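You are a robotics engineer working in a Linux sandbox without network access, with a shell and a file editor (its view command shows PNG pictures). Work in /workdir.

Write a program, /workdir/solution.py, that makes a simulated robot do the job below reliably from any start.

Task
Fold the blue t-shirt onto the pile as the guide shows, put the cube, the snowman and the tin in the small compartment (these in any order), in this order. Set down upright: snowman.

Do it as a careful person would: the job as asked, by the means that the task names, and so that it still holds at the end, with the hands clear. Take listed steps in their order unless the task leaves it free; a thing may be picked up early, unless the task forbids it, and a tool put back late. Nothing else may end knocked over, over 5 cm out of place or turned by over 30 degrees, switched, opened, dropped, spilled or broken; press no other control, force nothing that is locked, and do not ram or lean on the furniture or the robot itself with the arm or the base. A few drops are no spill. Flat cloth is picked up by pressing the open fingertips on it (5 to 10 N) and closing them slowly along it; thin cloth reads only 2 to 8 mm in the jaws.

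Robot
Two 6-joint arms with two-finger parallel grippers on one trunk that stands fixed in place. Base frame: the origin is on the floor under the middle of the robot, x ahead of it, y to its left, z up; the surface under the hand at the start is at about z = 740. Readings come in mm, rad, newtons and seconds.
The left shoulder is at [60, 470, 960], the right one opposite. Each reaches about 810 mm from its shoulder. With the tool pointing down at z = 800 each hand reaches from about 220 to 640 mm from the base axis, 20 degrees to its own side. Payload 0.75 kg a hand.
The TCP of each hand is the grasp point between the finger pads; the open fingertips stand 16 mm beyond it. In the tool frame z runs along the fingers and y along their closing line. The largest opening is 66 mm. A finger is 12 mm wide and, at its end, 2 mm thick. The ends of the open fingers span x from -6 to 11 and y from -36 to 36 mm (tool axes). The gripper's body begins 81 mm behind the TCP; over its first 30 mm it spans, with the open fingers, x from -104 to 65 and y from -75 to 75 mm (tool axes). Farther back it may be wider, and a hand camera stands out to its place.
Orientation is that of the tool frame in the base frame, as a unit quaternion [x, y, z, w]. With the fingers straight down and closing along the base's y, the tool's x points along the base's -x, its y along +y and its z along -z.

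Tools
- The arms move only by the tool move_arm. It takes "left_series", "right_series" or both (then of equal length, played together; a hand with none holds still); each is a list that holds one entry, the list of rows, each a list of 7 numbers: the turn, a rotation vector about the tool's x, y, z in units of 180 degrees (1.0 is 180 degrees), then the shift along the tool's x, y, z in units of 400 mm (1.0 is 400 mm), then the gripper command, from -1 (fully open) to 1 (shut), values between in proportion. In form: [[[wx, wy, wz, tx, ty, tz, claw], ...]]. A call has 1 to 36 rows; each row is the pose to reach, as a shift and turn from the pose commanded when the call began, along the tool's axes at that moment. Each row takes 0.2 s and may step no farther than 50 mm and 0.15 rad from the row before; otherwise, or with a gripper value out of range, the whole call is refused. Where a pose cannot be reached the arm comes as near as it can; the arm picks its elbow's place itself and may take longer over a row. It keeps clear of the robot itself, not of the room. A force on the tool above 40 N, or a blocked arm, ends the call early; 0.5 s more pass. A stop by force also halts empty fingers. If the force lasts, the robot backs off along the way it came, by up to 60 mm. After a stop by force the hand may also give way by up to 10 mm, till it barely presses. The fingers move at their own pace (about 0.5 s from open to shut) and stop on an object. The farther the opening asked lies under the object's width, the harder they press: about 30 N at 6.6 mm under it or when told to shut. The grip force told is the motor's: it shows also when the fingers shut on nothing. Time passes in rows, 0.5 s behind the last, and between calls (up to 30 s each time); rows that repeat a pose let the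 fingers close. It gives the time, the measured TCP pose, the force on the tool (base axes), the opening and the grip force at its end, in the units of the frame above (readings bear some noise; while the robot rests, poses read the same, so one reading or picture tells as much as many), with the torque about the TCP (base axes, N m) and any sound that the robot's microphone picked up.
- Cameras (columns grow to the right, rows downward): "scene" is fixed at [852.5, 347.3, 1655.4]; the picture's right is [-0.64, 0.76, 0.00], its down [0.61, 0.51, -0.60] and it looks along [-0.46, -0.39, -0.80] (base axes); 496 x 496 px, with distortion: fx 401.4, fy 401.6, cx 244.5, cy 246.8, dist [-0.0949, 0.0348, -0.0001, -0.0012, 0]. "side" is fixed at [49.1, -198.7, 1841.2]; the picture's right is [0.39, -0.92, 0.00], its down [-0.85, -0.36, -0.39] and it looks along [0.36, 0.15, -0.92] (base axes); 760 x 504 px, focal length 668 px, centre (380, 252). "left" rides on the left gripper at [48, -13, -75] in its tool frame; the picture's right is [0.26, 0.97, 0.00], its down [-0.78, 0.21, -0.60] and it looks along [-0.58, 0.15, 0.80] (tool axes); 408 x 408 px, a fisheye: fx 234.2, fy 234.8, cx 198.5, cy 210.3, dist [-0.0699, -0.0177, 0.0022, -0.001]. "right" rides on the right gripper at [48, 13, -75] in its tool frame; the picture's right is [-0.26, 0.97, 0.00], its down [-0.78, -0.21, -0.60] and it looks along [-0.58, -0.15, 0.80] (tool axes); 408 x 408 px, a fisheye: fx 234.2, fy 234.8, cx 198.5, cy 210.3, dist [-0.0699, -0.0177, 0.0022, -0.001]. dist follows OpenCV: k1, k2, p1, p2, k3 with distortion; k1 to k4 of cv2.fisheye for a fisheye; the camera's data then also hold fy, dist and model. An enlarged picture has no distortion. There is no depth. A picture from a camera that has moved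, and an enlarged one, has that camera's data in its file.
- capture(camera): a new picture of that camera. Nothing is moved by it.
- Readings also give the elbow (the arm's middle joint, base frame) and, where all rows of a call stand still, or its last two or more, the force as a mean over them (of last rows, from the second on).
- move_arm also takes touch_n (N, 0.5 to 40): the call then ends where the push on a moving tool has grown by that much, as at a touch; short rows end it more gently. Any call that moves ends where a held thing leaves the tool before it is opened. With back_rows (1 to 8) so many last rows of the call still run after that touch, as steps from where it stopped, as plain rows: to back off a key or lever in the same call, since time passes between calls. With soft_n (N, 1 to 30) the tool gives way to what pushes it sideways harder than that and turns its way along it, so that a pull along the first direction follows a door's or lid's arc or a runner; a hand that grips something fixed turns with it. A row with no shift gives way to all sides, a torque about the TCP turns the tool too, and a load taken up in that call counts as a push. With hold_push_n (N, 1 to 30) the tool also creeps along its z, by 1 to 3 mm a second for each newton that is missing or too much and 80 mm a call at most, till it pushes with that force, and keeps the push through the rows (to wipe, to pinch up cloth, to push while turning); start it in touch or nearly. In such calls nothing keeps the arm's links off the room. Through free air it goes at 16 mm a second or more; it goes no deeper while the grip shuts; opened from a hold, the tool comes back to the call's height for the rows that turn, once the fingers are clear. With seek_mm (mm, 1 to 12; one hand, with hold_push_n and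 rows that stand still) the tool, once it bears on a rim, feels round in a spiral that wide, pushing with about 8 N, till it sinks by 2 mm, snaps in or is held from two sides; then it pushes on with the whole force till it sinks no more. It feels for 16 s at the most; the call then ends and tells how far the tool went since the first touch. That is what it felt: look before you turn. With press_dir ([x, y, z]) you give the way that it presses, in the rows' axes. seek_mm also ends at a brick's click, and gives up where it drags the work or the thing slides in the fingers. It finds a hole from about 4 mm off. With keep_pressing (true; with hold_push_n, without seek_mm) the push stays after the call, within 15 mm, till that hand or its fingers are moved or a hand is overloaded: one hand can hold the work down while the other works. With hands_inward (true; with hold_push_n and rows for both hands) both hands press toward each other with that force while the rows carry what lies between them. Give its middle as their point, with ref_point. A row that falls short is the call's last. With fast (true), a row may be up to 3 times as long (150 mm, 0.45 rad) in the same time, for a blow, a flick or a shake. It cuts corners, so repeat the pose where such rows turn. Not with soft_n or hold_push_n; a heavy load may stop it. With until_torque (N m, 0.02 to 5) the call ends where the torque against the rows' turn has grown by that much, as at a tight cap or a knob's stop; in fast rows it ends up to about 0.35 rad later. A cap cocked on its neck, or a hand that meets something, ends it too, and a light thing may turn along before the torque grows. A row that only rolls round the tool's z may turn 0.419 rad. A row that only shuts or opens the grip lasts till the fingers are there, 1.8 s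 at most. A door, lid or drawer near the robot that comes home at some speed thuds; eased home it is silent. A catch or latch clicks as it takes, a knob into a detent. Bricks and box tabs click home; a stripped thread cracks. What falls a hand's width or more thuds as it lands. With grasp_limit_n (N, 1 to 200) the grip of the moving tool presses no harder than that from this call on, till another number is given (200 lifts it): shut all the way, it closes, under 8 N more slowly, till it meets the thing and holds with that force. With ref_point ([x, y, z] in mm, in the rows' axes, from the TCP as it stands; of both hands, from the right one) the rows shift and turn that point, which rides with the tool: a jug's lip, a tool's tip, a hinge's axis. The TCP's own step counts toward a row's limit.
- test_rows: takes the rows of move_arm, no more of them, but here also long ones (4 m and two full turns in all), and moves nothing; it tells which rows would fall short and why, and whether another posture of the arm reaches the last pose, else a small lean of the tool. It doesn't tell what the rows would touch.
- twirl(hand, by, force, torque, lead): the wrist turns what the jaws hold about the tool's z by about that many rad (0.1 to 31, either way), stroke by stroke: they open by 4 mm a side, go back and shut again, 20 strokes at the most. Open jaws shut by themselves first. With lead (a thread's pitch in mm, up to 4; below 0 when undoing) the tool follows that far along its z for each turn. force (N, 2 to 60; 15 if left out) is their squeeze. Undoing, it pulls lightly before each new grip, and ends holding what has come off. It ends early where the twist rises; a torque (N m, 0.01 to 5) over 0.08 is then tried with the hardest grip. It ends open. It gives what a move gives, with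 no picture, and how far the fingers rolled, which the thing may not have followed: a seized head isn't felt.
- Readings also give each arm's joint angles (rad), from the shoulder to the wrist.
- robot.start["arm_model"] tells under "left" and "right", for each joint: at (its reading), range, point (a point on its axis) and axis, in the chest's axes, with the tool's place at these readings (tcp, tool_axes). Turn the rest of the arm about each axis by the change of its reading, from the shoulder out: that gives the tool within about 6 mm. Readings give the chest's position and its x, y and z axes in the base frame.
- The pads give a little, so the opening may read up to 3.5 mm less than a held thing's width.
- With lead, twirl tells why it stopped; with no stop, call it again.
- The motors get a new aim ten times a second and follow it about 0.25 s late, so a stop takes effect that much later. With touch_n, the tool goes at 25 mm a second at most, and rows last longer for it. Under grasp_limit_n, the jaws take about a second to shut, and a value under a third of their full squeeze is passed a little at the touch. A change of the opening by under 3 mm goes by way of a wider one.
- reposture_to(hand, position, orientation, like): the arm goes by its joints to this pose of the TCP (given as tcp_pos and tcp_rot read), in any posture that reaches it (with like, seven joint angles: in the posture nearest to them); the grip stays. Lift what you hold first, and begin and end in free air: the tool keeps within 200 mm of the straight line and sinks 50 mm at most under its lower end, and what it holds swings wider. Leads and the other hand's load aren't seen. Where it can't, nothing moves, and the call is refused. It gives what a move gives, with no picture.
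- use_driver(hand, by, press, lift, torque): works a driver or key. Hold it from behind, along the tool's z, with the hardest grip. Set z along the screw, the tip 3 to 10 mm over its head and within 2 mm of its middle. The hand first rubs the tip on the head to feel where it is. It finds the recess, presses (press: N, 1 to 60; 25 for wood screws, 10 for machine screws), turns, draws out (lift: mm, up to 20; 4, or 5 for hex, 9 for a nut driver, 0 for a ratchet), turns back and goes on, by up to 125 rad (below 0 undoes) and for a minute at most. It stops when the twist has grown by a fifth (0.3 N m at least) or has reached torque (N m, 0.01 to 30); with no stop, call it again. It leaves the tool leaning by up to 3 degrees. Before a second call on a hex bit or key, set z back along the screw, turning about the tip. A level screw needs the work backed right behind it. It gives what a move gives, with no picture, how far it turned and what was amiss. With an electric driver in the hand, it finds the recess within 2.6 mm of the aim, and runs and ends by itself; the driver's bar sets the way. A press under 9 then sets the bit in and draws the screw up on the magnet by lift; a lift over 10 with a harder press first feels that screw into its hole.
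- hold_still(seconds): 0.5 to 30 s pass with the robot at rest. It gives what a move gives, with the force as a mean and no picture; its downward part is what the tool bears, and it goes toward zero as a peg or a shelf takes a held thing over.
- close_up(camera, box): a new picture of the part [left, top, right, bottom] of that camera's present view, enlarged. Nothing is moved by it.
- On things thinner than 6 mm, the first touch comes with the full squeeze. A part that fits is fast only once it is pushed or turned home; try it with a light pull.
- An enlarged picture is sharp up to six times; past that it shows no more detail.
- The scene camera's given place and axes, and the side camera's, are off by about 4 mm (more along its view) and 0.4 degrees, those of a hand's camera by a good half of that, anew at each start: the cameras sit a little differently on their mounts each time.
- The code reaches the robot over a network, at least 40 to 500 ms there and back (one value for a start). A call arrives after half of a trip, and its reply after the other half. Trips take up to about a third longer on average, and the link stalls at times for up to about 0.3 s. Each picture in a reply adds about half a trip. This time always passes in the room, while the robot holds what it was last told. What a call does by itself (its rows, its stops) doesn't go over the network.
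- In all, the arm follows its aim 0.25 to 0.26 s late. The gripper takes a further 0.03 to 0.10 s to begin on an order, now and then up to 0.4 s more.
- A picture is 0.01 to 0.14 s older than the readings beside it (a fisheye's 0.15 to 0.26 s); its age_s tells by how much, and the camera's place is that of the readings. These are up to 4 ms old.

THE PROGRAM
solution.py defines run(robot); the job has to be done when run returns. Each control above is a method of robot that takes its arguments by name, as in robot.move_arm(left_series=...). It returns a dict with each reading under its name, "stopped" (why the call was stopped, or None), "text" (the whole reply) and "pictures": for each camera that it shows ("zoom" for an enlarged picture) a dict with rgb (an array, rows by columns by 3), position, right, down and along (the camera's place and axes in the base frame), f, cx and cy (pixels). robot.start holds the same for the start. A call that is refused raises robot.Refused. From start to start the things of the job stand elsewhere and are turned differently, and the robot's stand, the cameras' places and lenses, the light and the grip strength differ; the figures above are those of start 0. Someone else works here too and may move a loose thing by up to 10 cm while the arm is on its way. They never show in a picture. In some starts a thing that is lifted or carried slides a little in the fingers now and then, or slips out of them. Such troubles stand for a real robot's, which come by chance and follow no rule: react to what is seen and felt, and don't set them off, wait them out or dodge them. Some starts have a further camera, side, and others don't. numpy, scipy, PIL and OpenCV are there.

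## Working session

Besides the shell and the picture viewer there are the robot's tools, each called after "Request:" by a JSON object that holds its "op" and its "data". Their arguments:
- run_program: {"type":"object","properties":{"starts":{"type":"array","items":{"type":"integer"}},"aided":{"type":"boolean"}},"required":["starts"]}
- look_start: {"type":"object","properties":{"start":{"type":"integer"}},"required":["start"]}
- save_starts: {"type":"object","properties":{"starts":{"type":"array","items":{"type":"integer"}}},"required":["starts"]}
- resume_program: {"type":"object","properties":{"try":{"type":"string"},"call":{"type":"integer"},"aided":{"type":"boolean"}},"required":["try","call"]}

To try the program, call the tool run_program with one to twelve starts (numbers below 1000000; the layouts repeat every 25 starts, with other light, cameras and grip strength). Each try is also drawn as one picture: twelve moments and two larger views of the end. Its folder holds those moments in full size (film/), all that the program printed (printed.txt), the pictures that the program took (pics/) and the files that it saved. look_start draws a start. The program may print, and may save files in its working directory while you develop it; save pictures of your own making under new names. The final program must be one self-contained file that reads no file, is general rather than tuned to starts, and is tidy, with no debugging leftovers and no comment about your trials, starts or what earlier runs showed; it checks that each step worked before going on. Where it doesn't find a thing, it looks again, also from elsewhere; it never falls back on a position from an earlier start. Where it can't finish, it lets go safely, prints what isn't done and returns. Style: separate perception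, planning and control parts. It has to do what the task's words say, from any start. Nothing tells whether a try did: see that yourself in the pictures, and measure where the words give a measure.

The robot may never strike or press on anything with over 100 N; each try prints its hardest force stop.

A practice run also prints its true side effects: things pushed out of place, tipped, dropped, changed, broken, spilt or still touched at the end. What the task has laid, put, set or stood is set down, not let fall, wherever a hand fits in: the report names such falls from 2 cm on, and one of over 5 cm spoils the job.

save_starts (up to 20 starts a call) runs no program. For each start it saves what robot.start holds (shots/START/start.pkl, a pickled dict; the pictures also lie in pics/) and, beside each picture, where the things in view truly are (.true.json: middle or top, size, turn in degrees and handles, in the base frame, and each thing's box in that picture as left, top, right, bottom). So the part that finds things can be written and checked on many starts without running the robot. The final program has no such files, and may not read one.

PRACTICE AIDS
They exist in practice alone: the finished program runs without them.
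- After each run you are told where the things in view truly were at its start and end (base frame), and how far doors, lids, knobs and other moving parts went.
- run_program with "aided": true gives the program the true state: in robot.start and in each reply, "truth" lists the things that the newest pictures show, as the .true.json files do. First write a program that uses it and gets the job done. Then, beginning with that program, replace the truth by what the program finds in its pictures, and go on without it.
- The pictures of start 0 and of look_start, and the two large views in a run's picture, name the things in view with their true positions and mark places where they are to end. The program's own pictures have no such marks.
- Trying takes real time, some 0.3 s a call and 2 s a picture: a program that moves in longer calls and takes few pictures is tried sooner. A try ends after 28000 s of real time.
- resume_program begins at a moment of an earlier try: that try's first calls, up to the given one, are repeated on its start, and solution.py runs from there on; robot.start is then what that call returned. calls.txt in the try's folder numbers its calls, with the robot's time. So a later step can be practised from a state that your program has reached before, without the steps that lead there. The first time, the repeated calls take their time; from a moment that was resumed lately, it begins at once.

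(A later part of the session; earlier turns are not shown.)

```bash
cd /workdir; cat src/f_control.py src/b_calib.py
```

```text
# ======================================================================================================================
# Control
# ======================================================================================================================

class Arm:
    """Turns true poses of one hand into commands, making up for the sag and the friction of its soft joints."""

    FRICTION = np.radians([0.17, 0.74, 0.58, 0.08, 0.15, 0.46])
    COMPLIANCE = np.array([2.5, 2.0, 4.5, 40.0, 25.0, 40.0]) * 1e-3
    DROOP = np.radians([0.0, 0.2, -0.4, 0.0, 0.0, 0.0])
    REVERSAL = np.radians(0.15)

    def __init__(self, name, start):
        self.name = name
        self.chain = Chain(start["arm_model"][name], np.array(start["chest position"]))
        self.read(start)
        self.calibration = Calibration(self.chain, self.q, Picture(start["pictures"][name]))
        self.opening, self.least_gap, self.synced = self.gap, None, False
        self.restart()

    def read(self, reply):
        self.q = np.array(reply[self.name + "_joint angles"])[Chain.JOINTS]
        self.gap = reply[self.name + "_opening"]
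        self.force = np.array(reply[self.name + "_wrist_force"])

    def sag(self, q):
        return self.DROOP + self.COMPLIANCE * self.chain.weight_torques(q)

    def restart(self):
        """Takes the present readings for the aim, when the last command is not known."""
        self.aim_q, self.sliding, self.trim, self.press = self.q.copy(), np.zeros(6), np.zeros(6), 0.0
        self.position, self.rotation = self.pose()
        self.command = self.chain.forward(self.q - self.sag(self.q))[:2]

    def pose(self):
        return self.calibration.pose(self.q)

    def aim(self, position, rotation, press):
        """The command that takes the hand on to this pose."""
        q = self.calibration.readings(position, rotation, self.aim_q)
        self.sliding = np.clip(self.sliding + (q - self.aim_q) / self.REVERSAL, -1, 1)
        self.aim_q, self.position, self.rotation, self.press = q, position, rotation, press
        lead = self.FRICTION * self.sliding - self.sag(q) + self.trim
        if press:
            lead -= self.COMPLIANCE * self.chain.jacobian(q)[2][2] * press / 1000
        return self.chain.forward(q + lead)[:2]

    def row(self, command, opening):
        (tip, rot), (new_tip, new_rot) = self.command, command
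        shift = (new_tip - TIP * new_rot[:, 2] - tip + TIP * rot[:, 2]) @ rot
        claw = np.clip(1 - 2 * opening / OPEN, -1, 1)
        return [float(v) for v in (*turn_vector(rot.T @ new_rot) / np.pi, *shift / 400, claw)]


class Rig:
    """Both arms and the cameras."""

    ROW_SHIFT, ROW_TURN, CALL_ROWS = 49.0, 0.147, 36

    def __init__(self, robot):
        self.robot = robot
        self.arms = {hand: Arm(hand, robot.start) for hand in HANDS}
        self.scene = Picture(robot.start["pictures"]["scene"])
        self.hand_cameras = {hand: Picture(robot.start["pictures"][hand]) for hand in HANDS}
        self.table, self.wood = TableMap(), {}

    def note(self, reply):
        for arm in self.arms.values():
            arm.read(reply)
        return reply

    def wait(self, seconds=0.5):
        self.note(self.robot.hold_still(seconds=seconds))

    def swing(self, hand, position, rotation):
        """Goes by the joints to a pose in free air. After it the arm's command is known exactly."""
        arm = self.arms[hand]
        q = arm.calibration.readings(np.array(position, float), rotation, posture_guess(arm.chain, position, rotation))
        tip, rot = arm.chain.forward(q - arm.sag(q))[:2]
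        self.note(self.robot.reposture_to(hand=hand, position=(tip - TIP * rot[:, 2]).tolist(),
                                          orientation=Rotation.from_matrix(rot).as_quat().tolist(),
                                          like=np.insert(q, 2, 0.0).tolist()))
        arm.restart()
        arm.command, arm.synced = (tip, rot), True

    def move(self, ease=True, **steps):
        """Plays one Step or a list of them for each hand named; the hands pass their n-th steps together."""
        steps = {hand: way if isinstance(way, list) else [way] for hand, way in steps.items()}
        count = max(map(len, steps.values()))
        rows = []
        for k in range(count):
            now = {hand: way[k] if k < len(way) else Step(press=way[-1].press) for hand, way in steps.items()}
            rows += self.interpolate(now, ease and k == count - 1)
        while rows:
            rows = self.within_limits(rows)
            rows = rows[self.play(rows[:self.CALL_ROWS]):]

    def travel(self, **steps):
        """Takes empty hands to a Step each: together, or one after the other where they would come too close."""
        def crowding(order):
            poses, total = {hand: (arm.position, arm.rotation) for hand, arm in self.arms.items()}, 0.0
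            for group in order:
                starts = dict(poses)
                for u in np.linspace(0.1, 1, 10):
                    for hand in group:
                        (position, rotation), step = starts[hand], steps[hand]
                        poses[hand] = (position + u * (step.position - position),
                                       rotation @ turn(u * turn_vector(rotation.T @ step.rotation)))
                    total = max(total, 30 - clearance(self.arms, poses))
            return total + 3 * len(order)

        hands = list(steps)
        for group in min([hands], [[hand] for hand in hands], [[hand] for hand in hands[::-1]], key=crowding):
            self.move(**{hand: steps[hand] for hand in group})

    def glide(self, speed=225.0, lean=0.0, then=(), **ways):
        """Takes hands smoothly through lists of (position, yaw) and then through Steps; they lean to keep apart."""
        options = []
        for more in (0, 10, 20, 30, 40):
            steps = glide_steps(self.arms, ways, speed, lean + more)
            options.append((self.least_room(steps), steps))
            if options[-1][0] > 12:
                break
        steps = max(options, key=lambda option: option[0])[1]
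        self.move(not then, **{hand: way + list(then) for hand, way in steps.items()})

    def least_room(self, steps):
        rooms = []
        for row in zip(*steps.values()):
            poses = {hand: (arm.position, arm.rotation) for hand, arm in self.arms.items()}
            poses.update({hand: (step.position, step.rotation) for hand, step in zip(steps, row)})
            rooms.append(clearance(self.arms, poses))
        return min(rooms)

    def interpolate(self, steps, ease):
        spans, count = {}, 1.0
        for hand, step in steps.items():
            arm = self.arms[hand]
            shift = np.zeros(3) if step.position is None else step.position - arm.position
            twist = np.zeros(3) if step.rotation is None else turn_vector(arm.rotation.T @ step.rotation)
            opening = arm.opening if step.opening is None else step.opening
            spans[hand] = arm.position, shift, arm.rotation, twist, arm.opening, opening, arm.press, step.press
            count = max(count, norm(shift) / step.speed / ROW_SECONDS, norm(twist) / ROW_EASY_TURN,
                        step.seconds / ROW_SECONDS)
        count = int(np.ceil(count - 0.05))
        shares = list(np.arange(1, count + 1) / count)
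        if ease and max(norm(span[1]) + 200 * norm(span[3]) for span in spans.values()) > 12 * count:
            shares.insert(-1, 1 - 0.25 / count)
        rows = []
        for u in shares:
            rows.append({})
            for hand, (position, shift, rotation, twist, open_from, open_to, press_from, press_to) in spans.items():
                arm = self.arms[hand]
                arm.opening = open_from + u * (open_to - open_from)
                press = press_from + u * (press_to - press_from)
                rows[-1][hand] = arm.aim(position + u * shift, rotation @ turn(u * twist), press), arm.opening
        return rows

    def within_limits(self, rows):
        """Splits the rows that step farther than the robot allows."""
        last, result = {hand: self.arms[hand].command for hand in rows[0]}, []
        for row in rows:
            moves, parts = {}, 1
            for hand, ((tip, rot), _) in row.items():
                moves[hand] = tip - last[hand][0], turn_vector(last[hand][1].T @ rot)
                shift = moves[hand][0] - TIP * (rot[:, 2] - last[hand][1][:, 2])
                parts = max(parts, norm(shift) / self.ROW_SHIFT, norm(moves[hand][1]) / self.ROW_TURN)
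            parts = int(np.ceil(parts))
            for u in np.arange(1, parts + 1) / parts:
                result.append({hand: ((last[hand][0] + u * shift, last[hand][1] @ turn(u * twist)), row[hand][1])
                               for hand, (shift, twist) in moves.items()})
            last = {hand: row[hand][0] for hand in row}
        return result

    def play(self, rows):
        """Sends rows to the robot and tells how many it got through."""
        arms = [self.arms[hand] for hand in rows[0]]
        reply = self.note(self.robot.move_arm(
            **{arm.name + "_series": [[arm.row(*row[arm.name]) for row in rows]] for arm in arms}))
        stopped, short = reply["stopped"], re.search(r".*short by.*", reply["text"])
        for arm in arms:
            arm.command = arm.chain.forward(arm.q)[:2] if stopped else rows[-1][arm.name][0]
            arm.synced &= not (stopped or short)
        lost = [arm for arm in self.arms.values() if arm.least_gap is not None and arm.gap < arm.least_gap]
        shifted = re.search(r"row (\d+).*left the tool", stopped or "")
        if not lost and not short and (shifted or not stopped):
            return max(1, int(shifted.group(1))) if shifted else len(rows)
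        self.wait()
        for arm in arms:
            command = arm.command
            arm.restart()
            arm.command = arm.command if short else command
        for arm in lost:
            arm.least_gap = None
        raise Halted(f"the {lost[0].name} hand lost its hold" if lost else stopped or short.group(0))

    def trim(self, *hands):
        """At rest in free air: lets the next commands make up for what the hand is still off its aim."""
        for hand in hands:
            arm = self.arms[hand]
            arm.trim = arm.trim + arm.aim_q - arm.q

    def hand_picture(self, hand, box=None):
        """A picture from a hand at rest, with the camera's true pose."""
        reply = self.robot.close_up(camera=hand, box=box) if box else self.robot.capture(camera=hand)
        picture = Picture(reply["pictures"]["zoom" if box else hand], self.wood.get(hand))
        picture.position, picture.axes = self.arms[hand].calibration.camera(self.arms[hand].q)
        return picture

    def learn_wood(self, camera, pictures):
        """Notes the tint that bare wood has to a camera."""
        image, seen = Grid((300, 600), (-150, 450), 2.0).view(pictures, TABLE)
        self.wood[camera] = wood_tint(tints(image), seen)[:2]
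        for picture in pictures:
            picture.wood = self.wood[camera]

    def scene_pictures(self, points, tile):
        """Enlarged scene pictures, each of at most `tile` pixels of the whole view, that cover these points."""
        size = np.array(self.scene.rgb.shape[1::-1])
        pixels = np.clip(self.scene.project(points), 0, size - 1)
        low, high = pixels.min(0), pixels.max(0)
        counts = np.maximum(np.ceil((high - low) / tile), 1).astype(int)
        span = max(((high - low) / counts).max(), 40)
        pictures = []
        for cell in np.ndindex(*counts):
            centre = low + (np.array(cell) + 0.5) * (high - low) / counts
            if (np.abs(pixels - centre) <= span / 2 + 1).all(1).any():
                box = np.r_[np.maximum(centre - 0.53 * span, 0), np.minimum(centre + 0.53 * span + 1, size)]
                reply = self.robot.close_up(camera="scene", box=[int(v) for v in box])
                pictures.append(Picture(reply["pictures"]["zoom"], self.wood.get("scene")))
        return pictures


class Halted(Trouble):
    """A move that ended early."""


# ======================================================================================================================
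# Perception: the table's grain, and where the hands truly are
# ======================================================================================================================

def grow(mask, radius):
    """The mask grown by a radius in pixels, or shrunk by a negative one."""
    size = 2 * int(round(abs(radius))) + 1
    disc = cv2.getStructuringElement(cv2.MORPH_ELLIPSE, (size, size))
    return (cv2.dilate if radius > 0 else cv2.erode)(mask.astype(np.uint8), disc) > 0


def tints(image, blur=1.0):
    """Per pixel: the logarithms of red over green, of green over blue and of green."""
    logs = np.log(cv2.GaussianBlur(image.astype(np.float32), (0, 0), blur) + 3)
    return np.stack([logs[..., 0] - logs[..., 1], logs[..., 1] - logs[..., 2], logs[..., 1]], -1)


def wood_tint(tint, seen):
    warm = seen & (tint[..., 0] > 0.03) & (tint[..., 1] > 0.08) & (tint[..., 2] > 3.9) & (tint[..., 2] < 5.35)
    return np.median(tint[warm][::7], axis=0) if warm.sum() > 100 else np.array([0.15, 0.28, 5.0])


def wood_mask(image, seen):
    tint = tints(image, 1.5)
    off = tint - wood_tint(tint, seen)
    return seen & (np.abs(off[..., 0]) < 0.07) & (np.abs(off[..., 1]) < 0.11) & (off[..., 2] > -0.55)


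def grain(image, seen):
    """The fine pattern of the bare wood in a top view, and where the wood is bare."""
    bare = grow(wood_mask(image, seen), -3)
    weight = bare.astype(np.float32)
    grey = np.log(image.astype(np.float32).sum(-1) + 15) * weight
    fine, coarse = [cv2.GaussianBlur(grey, (0, 0), s) / (cv2.GaussianBlur(weight, (0, 0), s) + 1e-6) for s in (1, 4.5)]
    return np.clip(fine - coarse, -0.03, 0.03) * weight, bare


class TableMap:
    """The table's grain as the scene camera shows it. A hand's picture of it tells where that hand is."""

    def __init__(self):
        self.grid = Grid((150, 850), (-650, 750))
        self.pattern = np.zeros(self.grid.shape, np.float32)
        self.known = np.zeros(self.grid.shape, bool)

    def add(self, pictures):
        pattern, bare = grain(*self.grid.view(pictures, TABLE))
        fresh = bare & ~self.known
        self.pattern[fresh] = pattern[fresh]
        self.known |= bare

    def matches(self, picture, search, half):
        """Table points where the picture puts a patch of grain, and where the map has that patch."""
        low = np.maximum(picture.position[:2].round() - 260, self.grid.xy(self.grid.shape[::-1]))
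        high = np.minimum(picture.position[:2].round() + 260, self.grid.corner)
        grid = Grid((low[0], high[0]), (low[1], high[1]))
        left, top = self.grid.pixels(grid.corner).astype(int)
        window = np.s_[top:top + grid.shape[0], left:left + grid.shape[1]]
        reference, known = self.pattern[window], self.known[window]
        image, seen = grid.view([picture], TABLE)
        offset = grid.points(TABLE) - picture.position
        pattern, bare = grain(image, seen & (np.hypot(offset[..., 0], offset[..., 1]) < -1.25 * offset[..., 2]))
        pairs, reach = [], half + search
        for i in range(reach, grid.shape[0] - reach, 14):
            for j in range(reach, grid.shape[1] - reach, 14):
                patch = np.s_[i - half:i + half, j - half:j + half]
                if not bare[i, j] or bare[patch].mean() < 0.9 or known[patch].mean() < 0.8:
                    continue
                score = cv2.matchTemplate(reference[i - reach:i + reach, j - reach:j + reach], pattern[patch],
                                          cv2.TM_CCOEFF_NORMED)
                a, b = np.unravel_index(score.argmax(), score.shape)
                if score[a, b] > 0.35 and 0 < a < 2 * search and 0 < b < 2 * search:
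                    fine = [0.5 * (s[0] - s[2]) / (s[0] - 2 * s[1] + s[2] - 1e-9)
                            for s in (score[a, b - 1:b + 2], score[a - 1:a + 2, b])]
                    pairs.append([(j, i), (j + b - search + fine[0], i + a - search + fine[1])])
        pairs = grid.xy(np.array(pairs).reshape(-1, 2, 2))
        return pairs[:, 0], pairs[:, 1]

    def locate(self, picture, searches):
        """Corrects the picture's pose. Gives rays in the camera's axes with the table points they show, or None."""
        for search in searches:
            shown, true = self.matches(picture, search, 22 if search > 6 else 18)
            if len(shown) < 15:
                return None
            _, agree = cv2.findHomography(shown, true, cv2.RANSAC, 3.0 if search > 6 else 2.0)
            if agree is None or agree.sum() < 12:
                return None
            agree = agree[:, 0] > 0
            rays = unit(np.c_[shown[agree], np.full(agree.sum(), TABLE)] - picture.position) @ picture.axes
            true = true[agree]

            def misfit(x):
                miss = table_miss(picture.position + x[:3], turn(x[3:]) @ picture.axes, rays, true)
                return np.r_[miss.ravel(), x[:3] / 30, x[3:] / 0.15]

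            x = least_squares(misfit, np.zeros(6), loss="soft_l1", f_scale=0.5, x_scale=[1] * 3 + [0.005] * 3).x
            picture.position, picture.axes = picture.position + x[:3], turn(x[3:]) @ picture.axes
        return (rays, true) if agree.sum() >= 30 and agree.mean() > 0.75 else None


def table_miss(position, axes, rays, points):
    """By how much a camera's rays miss their table points."""
    rays = rays @ np.swapaxes(axes, -1, -2)
    position = position[..., None, :]
    return (position + rays * (TABLE - position[..., 2:]) / rays[..., 2:])[..., :2] - points


class Calibration:
    """From an arm's joint readings to its true pose: joint offsets, sag, and the mounts of the arm and its camera."""

    SPREAD = np.array([0.04, 0.015, 0.015, 0.08, 0.04, 0.06, 0.002, 0.004, 0.01,
                       8, 8, 5, 0.007, 0.007, 0.007, 2.5, 2.5, 2.5, 0.004, 0.004, 0.004])
    PIVOT = np.array([400.0, 0.0, TABLE])
    SAMPLES = 40

    def __init__(self, chain, q, picture):
        self.chain = chain
        tip, rot = chain.forward(q)[:2]
        self.camera_place, self.camera_axes = (picture.position - tip) @ rot, rot.T @ picture.axes
        self.x = np.zeros(len(self.SPREAD))
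        self.sightings = []

    def offsets(self, q, x):
        return x[:6] + self.chain.weight_torques(q) * np.array([0, x[6], x[7], 0, x[8], 0])

    def pose(self, q, x=None):
        x = self.x if x is None else x
        tip, rot = self.chain.forward(q + self.offsets(q, x))[:2]
        mount = turn(x[12:15])
        return self.PIVOT + x[9:12] + (tip - self.PIVOT) @ mount.T, mount @ rot

    def camera(self, q, x=None):
        x = self.x if x is None else x
        tip, rot = self.pose(q, x)
        return tip + rot @ (self.camera_place + x[15:18]), rot @ turn(x[18:21]) @ self.camera_axes

    def readings(self, position, rotation, near):
        """The joint readings, close to `near`, at which the hand truly has this pose."""
        mount = turn(self.x[12:15])
        position = self.PIVOT + (position - self.PIVOT - self.x[9:12]) @ mount
        true = self.chain.inverse(position, mount.T @ rotation, near + self.x[:6])
        return true - self.offsets(true - self.x[:6], self.x)

    def learn(self, q, rays, points):
        pick = np.linspace(0, len(rays) - 1, self.SAMPLES).astype(int)
        self.sightings.append((q, rays[pick], points[pick]))
        qs, rays, points = [np.array(column) for column in zip(*self.sightings)]

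        def misfit(y):
            miss = table_miss(*self.camera(qs, y * self.SPREAD), rays, points)
            return np.r_[0.4 * miss.ravel(), y]

        fit = least_squares(misfit, self.x / self.SPREAD, loss="soft_l1", max_nfev=12)
        self.x = fit.x * self.SPREAD
```

```bash
cd /workdir; cat dev/e14.py dev/x_common.py dev/dbg.py dev/fake.py dev/fake2.py dev/sheet.py build.sh; cat dev/e8.py
```

```text
def by_sleeves(rig,shirt,near,y0,tag,variant):
    tips=shirt.tips(); c=shirt.points.mean(0); tip,inw=max(tips,key=lambda t:norm(t[0]-c)-0.25*(t[0]-c)[1]); x=near+150
    if len(shirt.points)>55000: tip,inw=max(tips,key=lambda t:-0.8*t[0][0]-t[0][1] if t[0][1]<shirt.points[:,1].min()+55 else -1e9)
    L,R=rig.arms['left'],rig.arms['right']
    rig.move(left=Step([330,380+y0,1000],tool(-30,30)))
    if not pinch(rig,dict(right=Grip(tip+15*inw,heading(inw)+90,46,30)),hover=45): return let_go(rig,dict(right=[60*UP]))
    rig.glide(right=[(R.position+90*UP,yaw_of(R.rotation)),([x,y0,1050],50),([x-20,y0+130,1190],60),([x-20,y0+170,1080],60),([x,y0+50,1030],55),([x,y0-230,950],35)])
    c=np.array([x,y0+40.]); V=look_down(rig,c,170,330,('left',),1); s=Shirt(Grid.around(c,170),V); tip=s.points[s.points[:,1].argmax()]; inw=s.inward(tip)
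    pinch(rig,dict(left=Grip(tip+13*inw,heading(inw)+90,36,45))); hang_and_lay(rig,near,y0,variant)
def hang_and_lay(rig,near,y0,pull):
    L,R=rig.arms['left'],rig.arms['right']; span=min(norm(L.position-R.position)+30,310)
    rig.glide(lean=15,left=[(L.position+60*UP,yaw_of(L.rotation)),([near+270,y0+span/2,1040],-60)],right=[(R.position+40*UP,35),([near+270,y0-span/2,1040],60)])
    span=stretch(rig,430)
    rig.glide(lean=15,**abreast(rig,[(near+320,y0,990),(near+180,y0,830),(near+50,y0,756)],span))
    if pull is not None:
        p=L.position; y=yaw_of(L.rotation); d=np.array([*pull,0.])
        rig.glide(speed=130,lean=15,left=[(p+0.25*d+30*UP,y),(p+0.7*d+25*UP,y+20),(p+d-4*UP,y+35)])
    let_go(rig,{h:[(0,SIDE[h]*15,60)] for h in HANDS},35)
def sleeve_profile(shirt,side):
    edge=shirt.width/2; vs=np.arange(edge+7,edge+62,2.); us=np.array([shirt.along(side*v)[0] for v in vs]); ok=~np.isnan(us); vs,us=vs[ok],us[ok]
    rise=np.maximum.accumulate(us)-us; k=rise.argmax(); notch=us[:k+1].argmax()
    return rise[k],vs[notch]-edge,shirt.frame.world(us[k],side*vs[k])
def retake(rig,shirt,near,y0):
    grips={}; F=shirt.frame
    for side in (1,-1):
        hand='left' if side*F.across[1]>0 else 'right'; rise,notch,apex=sleeve_profile(shirt,side)
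        if rise>2.5: grips[hand]=Grip.on_edge(apex,shirt.inward(apex),15,slack=15)
        else:
            sl=shirt.sleeve(side); tip=F.world(*sl[(sl[:,0]+0.7*side*sl[:,1]).argmax()]); inw=shirt.inward(tip); grips[hand]=Grip(tip+13*inw,heading(inw)+90,36,45)
    if not pinch(rig,grips): return let_go(rig,{h:[60*UP] for h in HANDS})
    hang_and_lay(rig,near,y0,None)
def by_shoulders(rig,shirt,collar,near,y0,tag):
    grips={}; F=(collar or shirt).frame
    for side in (1,-1):
        hand='left' if side*F.across[1]>0 else 'right'
        if collar:
            v=side*(112 if hand=='left' else 128); grips[hand]=Grip.on_edge(F.world(collar.along(v)[1],v),direction(F.angle+180+side*25),14,slack=20)
        else:
            rise,notch,_=sleeve_profile(shirt,side); v=side*(shirt.width/2+(12 if rise>1.5 else 17)); p=F.world(shirt.along(v)[0],v)
            slope=(shirt.along(v+side*8)[0]-shirt.along(v-side*4)[0])/12; inw=unit(F.along-side*F.across*np.clip(slope,-0.3,0.35))
            grips[hand]=Grip.on_edge(p,inw,14 if rise>1.5 else 17,slack=15)
    if not pinch(rig,grips): return let_go(rig,{h:[60*UP] for h in HANDS})
    L,R=rig.arms['left'],rig.arms['right']; span=min(norm(L.position-R.position),265)
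    ways=abreast(rig,[(near+100,y0,1000),(near+5,y0,1100)],span)
    rig.glide(lean=15 if collar else 0,**{h:[(rig.arms[h].position+50*UP,yaw_of(rig.arms[h].rotation))]+w for h,w in ways.items()})
    span=stretch(rig,span+50,6)
    rig.glide(lean=15 if collar else 0,**abreast(rig,[(near-25,y0,1060),(near+60,y0,1000),(near+190,y0,830),(near+(290 if collar else 280),y0,750)],span))
    lay_off(rig,{h:np.array([1.,0]) for h in HANDS},28)
def arc(rig,hand,start,end,height,count=8,over=0,twist=np.zeros(3)):
    arm=rig.arms[hand]; steps=[]
    for a in np.arange(1,count+1)/count*np.pi:
        p=start+(end-start)*(1-np.cos(a))/2+(UP*height+over*at(unit((end-start)[:2]),0))*np.sin(a); steps.append(Step(p,eased(arm.chain,p,turn(twist*a/np.pi)@arm.rotation),speed=150))
    return steps
def side_fold(rig,shirt,F,side,variant,layer):
    shirt.set_frame(F); same='left' if side>0 else 'right'; other='right' if side>0 else 'left'; inward=-side*F.across; k=(1+side)//2; line=81
    axis=at(left_of(inward),0)*np.pi/180; u=max(26,284-F.origin[0]) if variant<2 else 24
    hem=Grip.on_edge(F.world(u,shirt.across(u)[k]),inward,14,slack=10,scoop=(0,-15,20,20)[variant])
    sl=shirt.sleeve(side); tip=sl[(side*sl[:,1]).argmax()]; u=tip[0]-14
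    cuff=Grip.on_edge(F.world(u,shirt.across(u)[k]),inward,18,slack=10,scoop=22)
    for grips in ([{same:cuff,other:hem}] if variant<2 else [{same:cuff},{same:hem}]):
        pinch(rig,grips); steps={}
        for h,g in grips.items():
            r=side*F.local(g.end)[1]-line; end=at(g.end+inward*(2*r-4),TABLE+(11 if g is hem else 12+layer)); start=at(g.end,TABLE+3)
            if g is hem: steps[h]=arc(rig,h,start,end,(42,42,42,34)[variant],8,(28,28,28,12)[variant],axis*(25,0,40,45)[variant])
            else: steps[h]=arc(rig,h,start,end,0.58*r)
        rig.move(**steps); log(rig,'folded',*grips)
        lay_off(rig,{h:inward for h in grips},32)
def far_grips(shirt,bite,v0=74):
    F=shirt.frame; return {h:Grip.on_edge(F.world(shirt.along(SIDE[h]*v0)[1],SIDE[h]*v0),direction(F.angle+180+SIDE[h]*30),bite,slack=10) for h in HANDS}
def length_fold(rig,shirt,collar_over):
    F=shirt.frame; ways={}; fold=shirt.length-178+6
    if collar_over: grips=far_grips(shirt,18)
    else: grips={h:Grip.on_edge(F.world(shirt.along(SIDE[h]*58)[0],SIDE[h]*58),F.along,20,slack=10) for h in HANDS}
    pinch(rig,grips)
    for h,g in grips.items():
        u,v=F.local(g.end); target=2*fold-u
        ways[h]=arc(rig,h,at(g.end,TABLE+3),at(F.world(target,v),TABLE+20),95,12,0,UP*np.radians(-SIDE[h]*50 if collar_over else 0))
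    rig.move(**kept_apart(rig.arms,ways)); log(rig,'length',*HANDS); scene_shot(rig,'length',[*F.world(100 if collar_over else 230,0),760],170)
    lay_off(rig,{h:F.along*(-1 if collar_over else 1) for h in HANDS})
def see_hamper(rig,guess,name,with_shirt=False):
    V=look_down(rig,np.array(guess),215,400,('right',),1); keep(name,dict(V=[[p.__dict__ for p in v] for v in V],things=dict(rig.robot.things)))
    g=Grid.around(guess,220,0.8); save(name,bright(g.view(V[0],790 if with_shirt else 764)[0]))
    H=Hamper(V[0],pile_place(V[0],Grid.around(guess,230,2.0),with_shirt)); H.views=V[0]; log(rig,f'{name} {r0(H.origin)} {H.angle:.1f} c={H.contrast:.2f}'); return H
def slide(rig,H,poses):
    R=rig.arms['right']; total=poses[-1][2]-H.angle
    options=[H.angle-90,H.angle+90]; yaw=min(options,key=lambda y:max(abs(wrap(y-20)),abs(wrap(y-20)+total)))
    p=H.world(Hamper.DIVIDER,0); rot=leaned(R.chain,at(p,750),tool(yaw))
    rig.travel(right=Step(at(p,850),rot,22)); rig.move(right=Step(at(p,785),speed=150)); rig.trim('right')
    rig.move(right=[Step(at(p,751),speed=70),Step(opening=0,seconds=0.8)]); log(rig,'rim','right')
    last=np.array([*H.origin,H.angle]); steps=[]
    for pose in np.array(poses,float):
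        n=int(max(norm(pose[:2]-last[:2])/18,abs(pose[2]-last[2])/7,1))+1
        for q in np.linspace(last,pose,n+1)[1:]: steps.append(Step(at(Frame(q,q[2]).world(Hamper.DIVIDER,0),752),turn(UP*np.radians(q[2]-H.angle))@rot))
        last=pose
    rig.move(right=steps); log(rig,'slid','right'); R.trim=np.zeros(6); let_go(rig,dict(right=[70*UP]),20)
def transfer(rig,shirt,P,collar_over,variant):
    F=shirt.frame; length=np.ptp(shirt.u)
    if not collar_over: grips=far_grips(shirt,(36,27,36)[variant]); pivot=np.median([shirt.along(v)[0] for v in (-30,0,30)]); sense=1
    else:
        grips={}; pivot=np.median([shirt.along(v)[1] for v in (-30,0,30)]); sense=-1
        for h in HANDS:
            v=SIDE[h]*(58,58,68)[variant]; grips[h]=Grip.on_edge(F.world(shirt.along(v)[0],v),direction(F.angle-SIDE[h]*(0,0,20)[variant]),(34,26,32)[variant],10,slack=5,scoop=(0,15,8)[variant])
    pinch(rig,grips,hover=35); scene_shot(rig,'t_pinch',at(F.world(pivot+sense*90,0),760),150)
    arms=rig.arms; ways={h:[] for h in HANDS}; down={h:[] for h in HANDS}; spin=wrap(P.angle-F.angle-180)
    def add(w,h,p,share,turned):
        offset=wrap(grips[h].closing-F.angle,180); rot=turn(UP*np.radians(turned-(0 if collar_over else 1.6*offset*share)))@arms[h].rotation; w[h].append(Step(p,eased(arms[h].chain,p,rot),speed=140))
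    r=np.mean([abs(F.local(g.end)[0]-pivot) for g in grips.values()]); top=Hamper.PILE_TOP; high=top+r+22; edge=-length/2
    for h,g in grips.items():
        v=F.local(g.end)[1]
        for a in np.radians([15,30,45,60,75,90]): add(ways,h,at(F.world(pivot+sense*(r*np.cos(a)-4*a),v),TABLE+5+(r-5)*np.sin(a)),a/np.pi,0)
        a,b=at(F.world(pivot-sense*8,v),high),at(P.world(edge+4,-v),high)
        for u in np.linspace(0,1,6): add(ways,h,a+(b-a)*u,0.5,spin*u)
        for a in np.radians([80,65,50,35,20,8,0]): add(down,h,at(P.world(edge+r*np.cos(a),-v),top+14+(r-12)*np.sin(a)),1-a/np.pi,spin)
    kept_apart(arms,ways); kept_apart(arms,down); note('room',r0([rig.least_room(ways),rig.least_room(down)]),'r',r0([r,length]))
    rig.move(**ways); log(rig,'over '+truth_shirt(rig),*HANDS); scene_shot(rig,'t_over',at(P.world(edge,0),high-80),150)
    rig.move(**down); log(rig,'laid',*HANDS); scene_shot(rig,'t_laid',at(P.origin,800),150)
    lay_off(rig,{h:direction(P.angle+SIDE[h]*-1*(abs(wrap(grips[h].closing-F.angle,180))*(1 if collar_over else 0.6))) for h in HANDS},44)
def main(robot):
    rig=setup(robot); near=max(rig.edge+22,254); y0=0; c=[near+170,y0]; n=rig.number//25%4*3+[3,20,22].index(rig.number%25)
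    unfold,sides,over,carry=n%3,n%4,n//2%2,n//4; note('variants',unfold,sides,over,carry); pull=(None,(130,-10),(100,0))[unfold]
    for k in range(7):
        s=top(rig,f'top{k}',c); hem=len(s.points)>48000 and s.square_end((222,278),range(360)); collar=s.collar()
        sleeves=hem and [len(s.sleeve(i)) for i in (1,-1)]; note('hem',hem and r0([*s.frame.origin,s.frame.angle,s.width,s.length]),sleeves,s.print_shows,bool(collar))
        if hem and s.length>318 and min(sleeves)>(2600 if k<4 else 1000) and abs(wrap(s.frame.angle))<15: break
        if k==6: return
        try:
            if hem and abs(wrap(s.frame.angle))>140 and min(sleeves)>700:
                pr=[sleeve_profile(s,i)[:2] for i in (1,-1)]; note('profile',r0(pr))
                if any(a>2.5 and b<20 for a,b in pr): retake(rig,s,near,y0)
                else: by_shoulders(rig,s,None,near,y0,f'g{k}')
            elif collar and abs(wrap(collar.frame.angle))<50 and not(hem and s.length>318): by_shoulders(rig,s,collar,near,y0,f'g{k}')
            else: by_sleeves(rig,s,near,y0,f'g{k}',pull)
        except Halted as e: note('HALT',e); let_go(rig,{h:[60*UP] for h in HANDS})
    F=s.frame; save('flat',cv2.imread(f'top{k}.jpg')[...,::-1])
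    side_fold(rig,s,F,1,sides,0); s=top(rig,'side1',c); s.width=250; s.set_frame(F)
    side_fold(rig,s,F,-1,sides,5); s=top(rig,'side2',c); s.set_frame(F); note('sides',[r0(np.nan_to_num(s.across(u))) for u in range(15,310,40)])
    s.centre_on_sides(15,280); F=s.frame; s.length=s.u.max(); length_fold(rig,s,over); s=top(rig,'half',c,z=750); s.set_frame(F); note('size',r0([s.u.min(),s.u.max(),s.v.min(),s.v.max()]))
    t=rig.robot.things['brown gift hamper']['centre']; rig.move(left=Step([330,380,1000],tool(-30,30)))
    H=home=see_hamper(rig,t[:2],'ham0'); edge=s.points[:,1].min(); a=wrap(H.angle); H.angle=a; y=min(H.origin[1],edge-215)
    slide(rig,H,[(405,y,a),(405,y,180)]); H=see_hamper(rig,(405,y),'ham1'); H.angle%=360
    slide(rig,H,[(365,H.origin[1],180),(365,edge-132,180)]); H=see_hamper(rig,(365,edge-132),'ham2'); P=pile_on(H,H.views); note('pile',r0([*H.local(P.frame.origin),P.frame.angle-H.angle,P.length,P.width]))
    s.centre_on_sides(s.u.min()+25,s.u.max()-45); rig.travel(left=Step([400,200,950],tool(-40,20))); transfer(rig,s,Frame(P.frame.origin+3*P.frame.along,P.frame.angle),over,carry)
    rig.move(left=Step([330,380,1000],tool(-30,30))); H=see_hamper(rig,H.origin+(40,0),'ham3',True); H.angle%=360; scene_shot(rig,'t_end',at(P.frame.origin,790),140)
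    g=Grid.around(P.frame.origin,140); B=Folded(g.where(filled(largest(footprint(g,[H.views],794)))),P.frame.angle); note('blue',r0([*P.frame.local(B.frame.origin),B.frame.angle-P.frame.angle,B.length,B.width])); note(rig.robot.things['blue baby t-shirt'])
    slide(rig,H,[(405,y,180),(405,y,a),(*home.origin,a)]); see_hamper(rig,home.origin,'ham4',True)
def wrapped(name,after):
    f=globals()[name]
    def g(rig,*a,**k):
        r=f(rig,*a,**k); after(rig,r,*a); return r
    globals()[name]=g
wrapped('pinch',lambda rig,r,grips,*a: log(rig,f'pinch {r} '+' '.join(f"yaw{yaw_of(g.rotation):.0f}/lean{lean_of(g.rotation):.0f}" for g in grips.values()),*grips))
wrapped('stretch',lambda rig,r,*a: log(rig,f'stretch {r:.0f}'))
def top(rig,name,c,rad=290,height=430,z=TABLE+4):
    V=look_down(rig,np.array(c,float),rad,height); g=Grid.around(c,rad,1.0)
    im=bright(g.view(V[1],z)[0]); keep(name,dict(V=[[p.__dict__ for p in v] for v in V],things=dict(rig.robot.things)))
    s=Shirt(g,V,z); save(name,im); log(rig,name+f' area={len(s.points)} '+truth_shirt(rig)); return s
def setup(robot):
    rig=begin(robot); f=f'/workdir/cache/{rig.number}.pkl'
    if os.path.exists(f):
        d=pickle.load(open(f,'rb'))
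        for h in HANDS: rig.arms[h].calibration.x=d[h]; rig.arms[h].restart()
        for h in HANDS: rig.swing(h,*view_pose(rig.arms[h].chain,np.array([430,SIDE[h]*60]),420,170))
        for h in HANDS: rig.learn_wood(h,[rig.hand_picture(h)])
        rig.edge=find_edge(rig); note('edge',rig.edge)
        return rig
    pics=map_table(rig); keep('map',dict(pics=[p.__dict__ for p in pics],things=dict(rig.robot.things)))
    for h in HANDS:
        calibrate(rig,h); rig.move(**{h:Step(*view_pose(rig.arms[h].chain,np.array([430,SIDE[h]*100]),420))})
    pickle.dump({h:rig.arms[h].calibration.x for h in HANDS},open(f,'wb')); rig.edge=find_edge(rig); note('edge',rig.edge); return rig
def find_edge(rig):
    V=look_down(rig,np.array([330,0.]),200,400); g=Grid((170,340),(-200,200))
    im=g.view(V[0],TABLE)[0].astype(float); p=np.percentile(np.log(im[...,0]+5),80,axis=1); d=p[:-4]-p[4:]; d[p[4:]<2]=0
    return g.corner[0]-(d.argmax()+2)
def run(robot):
    try: main(robot)
    except Exception: note(traceback.format_exc())
# ---- development helpers
import pickle, time, sys, os, traceback
T0=time.time()
class Spy:
    def __init__(s,robot):
        s.r=robot; s.start=robot.start; s.Refused=robot.Refused; s.truth=robot.start.get('truth'); s.n=0; s.t=robot.start.get('time_s',0); s.last=robot.start; s.things={}
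        for t in s.truth or []: s.things[t['name']]=t
    def __getattr__(s,name):
        f=getattr(s.r,name)
        def call(**k):
            s.n+=1; r=f(**k); s.t=r.get('time_s',s.t)
            if 'time_s' in r: s.last=r
            for t in r.get('truth') or []: s.things[t['name']]=t
            return r
        return call
def r1(v): return np.round(np.asarray(v,float),1).tolist()
def r0(v): return np.round(np.asarray(v,float)).astype(int).tolist()
def log(rig,tag,*hands):
    s=f"[{rig.robot.n} t={rig.robot.t} real={time.time()-T0:.0f}] {tag}"
    for h in hands:
        a=rig.arms[h]; p,R=a.pose(); s+=f" | {h[0]} aim={r0(a.position)} d={r1(p-a.position)} rot={r1(np.degrees(turn_vector(R@a.rotation.T)))} F={r0(a.force)} gap={a.gap} q={r0(np.degrees(a.q))}"
    note(s)
def keep(name,obj): pickle.dump(obj,open(name+'.pkl','wb'))
def save(name,im): cv2.imwrite(name+'.jpg',np.ascontiguousarray(im[...,::-1]) if im.ndim==3 else im,[1,92])
def note(*a):
    with open('log.txt','a') as f: print(*a,file=f)
def truth_shirt(rig):
    t=rig.robot.things.get('blue baby t-shirt')
    return '' if not t else f"hem={r0(t['own_corners'][:2])} sl={r0(t['own_corners'][2:])} neck={r0(t['neck'])} open={t.get('lies_open')} top={t.get('top_z')}"
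def scene_shot(rig,name,c,rad):
    for cam in ('scene','side'):
        if cam not in rig.fixed: continue
        P=rig.fixed[cam]; c=np.array(c,float); u=P.project(c); k=P.focal[0]*rad/norm(c-P.position); H,W=P.rgb.shape[:2]
        try:
            r=rig.robot.close_up(camera=cam,box=[int(v) for v in (max(0,u[0]-k),max(0,u[1]-k),min(W,u[0]+k),min(H,u[1]+k))])
            im=r['pictures']['zoom']['rgb']; o=(im.shape[1]-im.shape[0])//2; save(f'{name}_{cam}',bright(im[:,o:o+im.shape[0]]))
        except Exception as e: note('no shot',e)
def bright(im): return np.clip(im*(215/np.percentile(im,97)),0,255).astype(np.uint8)
def begin(robot):
    import re
    number=int(re.search(r'start(\d+)',os.getcwd()).group(1)); f=f'/workdir/cache/start{number}.pkl'; spy=Spy(robot)
    resumed='arm_model' not in robot.start or robot.start.get('time_s',0)>0
    if resumed: spy.start=pickle.load(open(f,'rb'))
    else: pickle.dump(dict(robot.start),open(f,'wb'))
    fixed={c:Picture(p) for c,p in spy.start['pictures'].items() if c in('scene','side')}
    rig=Rig(spy); rig.fixed=fixed; rig.number=number; rig.resumed=resumed
    if resumed:
        rig.wait()
        for a in rig.arms.values(): a.opening=a.gap
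    return rig
def T(rig):
    t=rig.robot.things['blue baby t-shirt']; c=np.array(t['own_corners'])[:,:2]
    return dict(h1=c[0],h2=c[1],s1=c[2],s2=c[3],neck=np.array(t['neck'][:2]))
# a kinematic stand-in for the robot, to catch plain errors before a run
import pickle,sys,os,numpy as np
n=int(sys.argv[1]) if len(sys.argv)>1 else 3
src=open('/workdir/solution.py').read(); os.makedirs(f'/tmp/fake_start{n}',exist_ok=True); os.chdir(f'/tmp/fake_start{n}')
if os.path.exists('log.txt'): os.remove('log.txt')
exec(src.replace("else: pickle.dump(dict(robot.start),open(f,'wb'))",""))
class Fake:
    class Refused(Exception): pass
    def __init__(s):
        s.start=pickle.load(open(f'/workdir/shots/{n%25}/start.pkl','rb')); s.state=dict(s.start)
        s.truth=list(pickle.load(open(sys.argv[2] if len(sys.argv)>2 else '/workdir/runs/008_start20/top1.pkl','rb'))['things'].values()); s.start['truth']=s.truth
        s.ch={h:Chain(s.start['arm_model'][h],np.array(s.start['chest position'])) for h in HANDS}
        s.q={h:np.array(s.start[h+'_joint angles'])[Chain.JOINTS] for h in HANDS}; s.t=0
    def reply(s,dt,**k):
        s.t+=dt
        for h in HANDS: s.state[h+'_joint angles']=np.insert(s.q[h],2,0).tolist()
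        return dict(s.state,time_s=round(s.t,1),text='',truth=s.truth,**k)
    def hold_still(s,seconds): return s.reply(seconds)
    def reposture_to(s,hand,position,orientation,like):
        R=Rotation.from_quat(orientation).as_matrix(); s.q[hand]=s.ch[hand].inverse(np.array(position)+TIP*R[:,2],R,np.array(like)[Chain.JOINTS]); return s.reply(3)
    def move_arm(s,**k):
        for h in HANDS:
            if h+'_series' not in k: continue
            rows=k[h+'_series'][0]; assert len(rows)<=36; c=s.ch[h]; p,R=c.forward(s.q[h])[:2]; p=p-TIP*R[:,2]; last=(p,R); bad=None
            for r in rows:
                R1=R@turn(np.array(r[:3])*np.pi); p1=p+R@np.array(r[3:6])*400
                assert norm(p1-last[0])<50 and norm(turn_vector(last[1].T@R1))<0.15; last=(p1,R1)
                q=c.inverse(p1+TIP*R1[:,2],R1,s.q[h]); st=norm(p1+(TIP-c.hand_length)*R1[:,2]-c.shoulder)
                if st>600 or (q<c.limits[:,0]+.03).any() or (q>c.limits[:,1]-.03).any() or np.abs(q-s.q[h]).max()>0.5 or q[4]<0.08: bad=(h,r0(p1),round(st),r0(np.degrees(q)),r0(np.degrees(q-s.q[h])))
                s.q[h]=q
            if bad: note('!!',*bad)
            s.state[h+'_opening']=round(max(3,(1-rows[-1][6])*33),1)
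        room=clearance({h:type('A',(),dict(chain=s.ch[h])) for h in HANDS},{h:s.ch[h].forward(s.q[h])[:2] for h in HANDS})
        if room<8: note('!! room',round(room))
        return s.reply(0.2*len(rows)+0.5)
    def close_up(s,camera,box): return s.reply(0.3,pictures=dict(zoom=s.start['pictures'][camera]))
    def capture(s,camera): return s.reply(0.3)
if 'footprint' in globals() and len(sys.argv)<4:
    footprint=lambda grid,*a,**k: np.linalg.norm(grid.points(0)[...,:2]-grid.xy(np.array(grid.shape[::-1])/2),axis=-1)<80
    find_edge=lambda rig:250
run(Fake()); print(open('log.txt').read())
# dry run of the cloth steps on saved outlines
import sys; sys.argv=[sys.argv[0],'3']
src=open('/workdir/dev/fake.py').read().split("if 'footprint' in globals()")[0]; exec(src)
def load(f):
    d=pickle.load(open('/workdir/runs/'+f,'rb')); V=[[Picture.__new__(Picture) for p in v] for v in d['V']]
    for v,w in zip(V,d['V']):
        for p,q in zip(v,w): p.__dict__.update(q); p.wood=q.get('wood',np.array([.14,.23]))
    return Shirt(Grid((170,690),(-260,260)),V)
find_edge=lambda rig:250; bright=lambda im:im
rig=setup(Fake()); heap=load('011_start53/top0.pkl'); half=load('013_start72/top1.pkl'); half.square_end((222,278),range(360)); flat=load('013_start3/top2.pkl'); flat.square_end((222,278),range(360)); pleat=load('013_start28/top2.pkl')
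import glob
for f in sorted(glob.glob('/workdir/runs/01[23]*/top1.pkl')):
    s=load(f[14:])
    if s.square_end((222,278),range(360)): print(f[14:25],[r0(sleeve_profile(s,i)[:2]) for i in (1,-1)],end='; ')
def view(): look_down(rig,np.array([430,0.]),290,430)
S=Shirt; Shirt=lambda *a:heap; by_sleeves(rig,heap,272,0,'a',(130,-10)); view(); note('retake'); retake(rig,half,272,0); view(); by_shoulders(rig,half,None,272,0,'a'); view(); note('collar'); by_shoulders(rig,pleat,pleat.collar(),272,0,'a'); view()
d=np.array([258,0])-flat.frame.origin; flat.points=flat.points+d; flat.set_frame(Frame(flat.frame.origin+d,flat.frame.angle))
for v in range(4):
    for side in (1,-1): note('variant',v,side); side_fold(rig,flat,flat.frame,side,v,0); view()
flat.points=flat.points[np.abs(flat.v)<82]; flat.set_frame(flat.frame)
for o in (0,1): note('length',o); length_fold(rig,flat,o); view()
flat.points=flat.points[flat.u>155]; flat.set_frame(flat.frame); rig.robot.things['blue baby t-shirt']={'own_corners':np.zeros((4,3)),'neck':[0,0]}
rig.move(left=Step([330,380,1000],tool(-30,30)))
for t in ((441,-369,5),(533,-410,-4),(499,-397,-26)):
    look_down(rig,np.array(t[:2]),215,400,('right',),1); slide(rig,Frame(t,t[2]),[(405,t[1],t[2]),(405,t[1],180)]); look_down(rig,np.array([405,t[1]]),215,400,('right',),1); slide(rig,Frame((405,t[1]),178),[(365,t[1],180),(365,-214,180)]); look_down(rig,np.array([365,-214]),215,400,('right',),1); slide(rig,Frame((365,-214),180),[(405,t[1],180),(405,t[1],t[2]),t])
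for o in (0,1):
    if o: flat.points=flat.frame.world(335-flat.u,flat.v); flat.set_frame(flat.frame)
    for v in range(3): view(); note('transfer',o,v); transfer(rig,flat,Frame((410,-209),181),o,v)
for l in open('log.txt'):
    print(l.split('|')[0].strip()[:150])
import sys,cv2,numpy as np,os
# usage: sheet.py run cell starts(,) names(,)  -> tmp/m.png ; double views are cut to their right half
run,cell=sys.argv[1],int(sys.argv[2]); rows=[]
for s in sys.argv[3].split(','):
    row=[]
    for n in sys.argv[4].split(','):
        f=f'runs/{run}_start{s}/{n}.jpg'; im=cv2.imread(f) if os.path.exists(f) else np.zeros((9,9,3),np.uint8)
        if im.shape[1]==2*im.shape[0]: im=im[:,im.shape[0]:]
        k=cell/max(im.shape[:2]); im=cv2.resize(im,None,fx=k,fy=k,interpolation=cv2.INTER_AREA if k<1 else cv2.INTER_CUBIC); c=np.zeros((cell,cell,3),np.uint8); c[:im.shape[0],:im.shape[1]]=im[:cell,:cell]
        for col,w in (((0,0,0),3),((0,255,255),1)): cv2.putText(c,f'{s}:{n}',(4,14),0,0.45,col,w)
        row.append(c)
    rows.append(np.hstack(row))
per=int(sys.argv[5]) if len(sys.argv)>5 else 1
while len(rows)%per: rows.append(rows[0]*0)
cv2.imwrite(sys.argv[6] if len(sys.argv)>6 else 'tmp/m.png',np.vstack([np.hstack(rows[i:i+per]) for i in range(0,len(rows),per)]))
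#!/bin/bash
cd /workdir
if [ -n "$1" ]; then cat src/*.py dev/dbg.py "$@" > solution.py; else cat src/*.py > solution.py; fi
python3 -m py_compile solution.py && wc -l solution.py
def hem_lay(rig,variant,y0=0):
    l,r,u,n=hem_frame(rig); grips={}
    for h,c in (('left',l),('right',r)):
        w=-SIDE[h]*u
        if variant==0: grips[h]=Grip(c+12*w+8*n,heading(w+n),36)
        if variant==1: grips[h]=Grip(c+9*w+9*n,heading(n),30)
        if variant==2: grips[h]=Grip(c+13*w+13*n,heading(w-n),30)
        if variant==3: grips[h]=Grip(c+11*w+9*n,heading(w),32)
    pinch(rig,grips); e=rig.edge; c=(rig.arms['left'].position+rig.arms['right'].position)/2; a=heading(u); s=norm(grips['left'].point-grips['right'].point)+240-norm(l-r); x0=min(e+390,630)
    safe(rig,rig.glide,**two(rig,[(c+[0,0,60],a,None),([e+230,y0,1000],90,s),([e+280,y0,1130],90,s),([x0,y0,1120],90,s)]))
    scene_shot(rig,'e_hang',[x0,y0,960],260); log(rig,'hang '+truth_shirt(rig),*HANDS)
    safe(rig,rig.glide,**two(rig,[([x0-10,y0,1075],90,s),([x0-130,y0,1030],90,s),([x0-250,y0,930],90,s),([e+20,y0,820],90,s),([e-15,y0,775],90,s)]))
    log(rig,'laid',*HANDS); let_go(rig,HANDS)
def shoulders(rig,V,g,variant):
    l,r,u,n=hem_frame(rig); m=largest(footprint(g,V,745)); grips={}
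    for h,c in (('left',l),('right',r)):
        out=SIDE[h]*u; t=np.arange(40,260.); pts=c+14*out+np.outer(t,n); k=g.value(m,pts).argmax(); p=pts[k]+(10*n if variant%2==0 else 13*n)
        grips[h]=Grip(p,heading(n) if variant%2==0 else heading(u),28,30)
    pinch(rig,grips); e=rig.edge; c=(rig.arms['left'].position+rig.arms['right'].position)/2; a=heading(u); s=norm(grips['left'].point-grips['right'].point)
    safe(rig,rig.glide,**two(rig,[(c+[0,0,50],a,None),([e+120,0,1000],90,s),([e+20,0,1100],90,s)]))
    s=stretch(rig,s+40); scene_shot(rig,'e_hang',[e+20,0,940],260); log(rig,'hang '+truth_shirt(rig),*HANDS)
    if variant<2: way=[([e-10,0,1060],90,s),([e+80,0,1000],90,s),([e+220,0,830],90,s),([e+335,0,750],90,s)]
    else: way=[([e-30,0,1085],90,s),([e-30,0,980],90,s),([e+60,0,880],90,s),([e+200,0,790],90,s),([e+335,0,750],90,s)]
    safe(rig,rig.glide,**two(rig,way)); log(rig,'laid',*HANDS); let_go(rig,HANDS)
def generic(rig,V,g,tag):
    m=largest(footprint(g,V,750)); P=g.where(m); c=P.mean(0); d=np.linalg.norm(P-c,axis=1)-0.25*(P-c)[:,1]; tip=P[d.argmax()]
    near=P[np.linalg.norm(P-tip,axis=1)<35]; inw=unit(near.mean(0)-tip); e=rig.edge; x=e+170
    rig.move(left=Step([330,380,1000],tool(-30,30)))
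    pinch(rig,dict(right=Grip(tip+15*inw,heading(inw)+90,46,30)),hover=45); R=rig.arms['right']; yaw=yaw_of(R.rotation)
    safe(rig,rig.glide,right=[(R.position+[0,0,90],yaw),([x,0,1050],50),([x-20,130,1190],60)]); log(rig,'hang '+truth_shirt(rig),'right')
    safe(rig,rig.glide,right=[([x-20,170,1080],60),([x,50,1030],55),([x,-230,950],35)]); log(rig,'dragged '+truth_shirt(rig),'right')
    V=look_down(rig,np.array([x,40.]),170,330,('left',),1); g=Grid.around([x,40],170); m=largest(footprint(g,V,745)); P=g.where(m); tip=P[P[:,1].argmax()]
    near=P[np.linalg.norm(P-tip,axis=1)<35]; inw=unit(near.mean(0)-tip); im=bright(g.view(V[0],745)[0]); cv2.circle(im,tuple(r0(g.pixels(tip+13*inw))),4,(255,0,0),1); save(tag+'_far',im)
    pinch(rig,dict(left=Grip(tip+13*inw,heading(inw)+90,36,45))); L=rig.arms['left']; s=norm(L.position-R.position)
    safe(rig,rig.glide,lean=15,left=[(L.position+[0,0,60],yaw_of(L.rotation)),([e+290,s/2-5,1040],-60)],right=[(R.position+[0,0,40],35),([e+290,5-s/2,1040],60)])
    s=stretch(rig); scene_shot(rig,tag+'_hang',[e+290,0,920],260); log(rig,'up '+truth_shirt(rig),*HANDS)
    safe(rig,rig.glide,lean=15,**two(rig,[([e+340,0,990],90,s),([e+180,0,830],90,s),([e+50,0,756],90,s)])); let_go(rig,HANDS,35)
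def main(robot):
    rig=setup(robot); e=rig.edge; grp=rig.number//25; v={3:0,20:1,22:2,24:3}[rig.number%25]; c=[e+190,0]
    if grp<2:
        cuffs(rig); V,g=top(rig,'top1',c,260)
        if grp==0: shoulders(rig,V,g,v)
        else: hem_lay(rig,v)
        top(rig,'top2',c,260)
    else:
        for k in (0,1):
            V,g=top(rig,f'top{k}',c,260); generic(rig,V,g,f'g{k}')
        top(rig,'top2',c,260)
```

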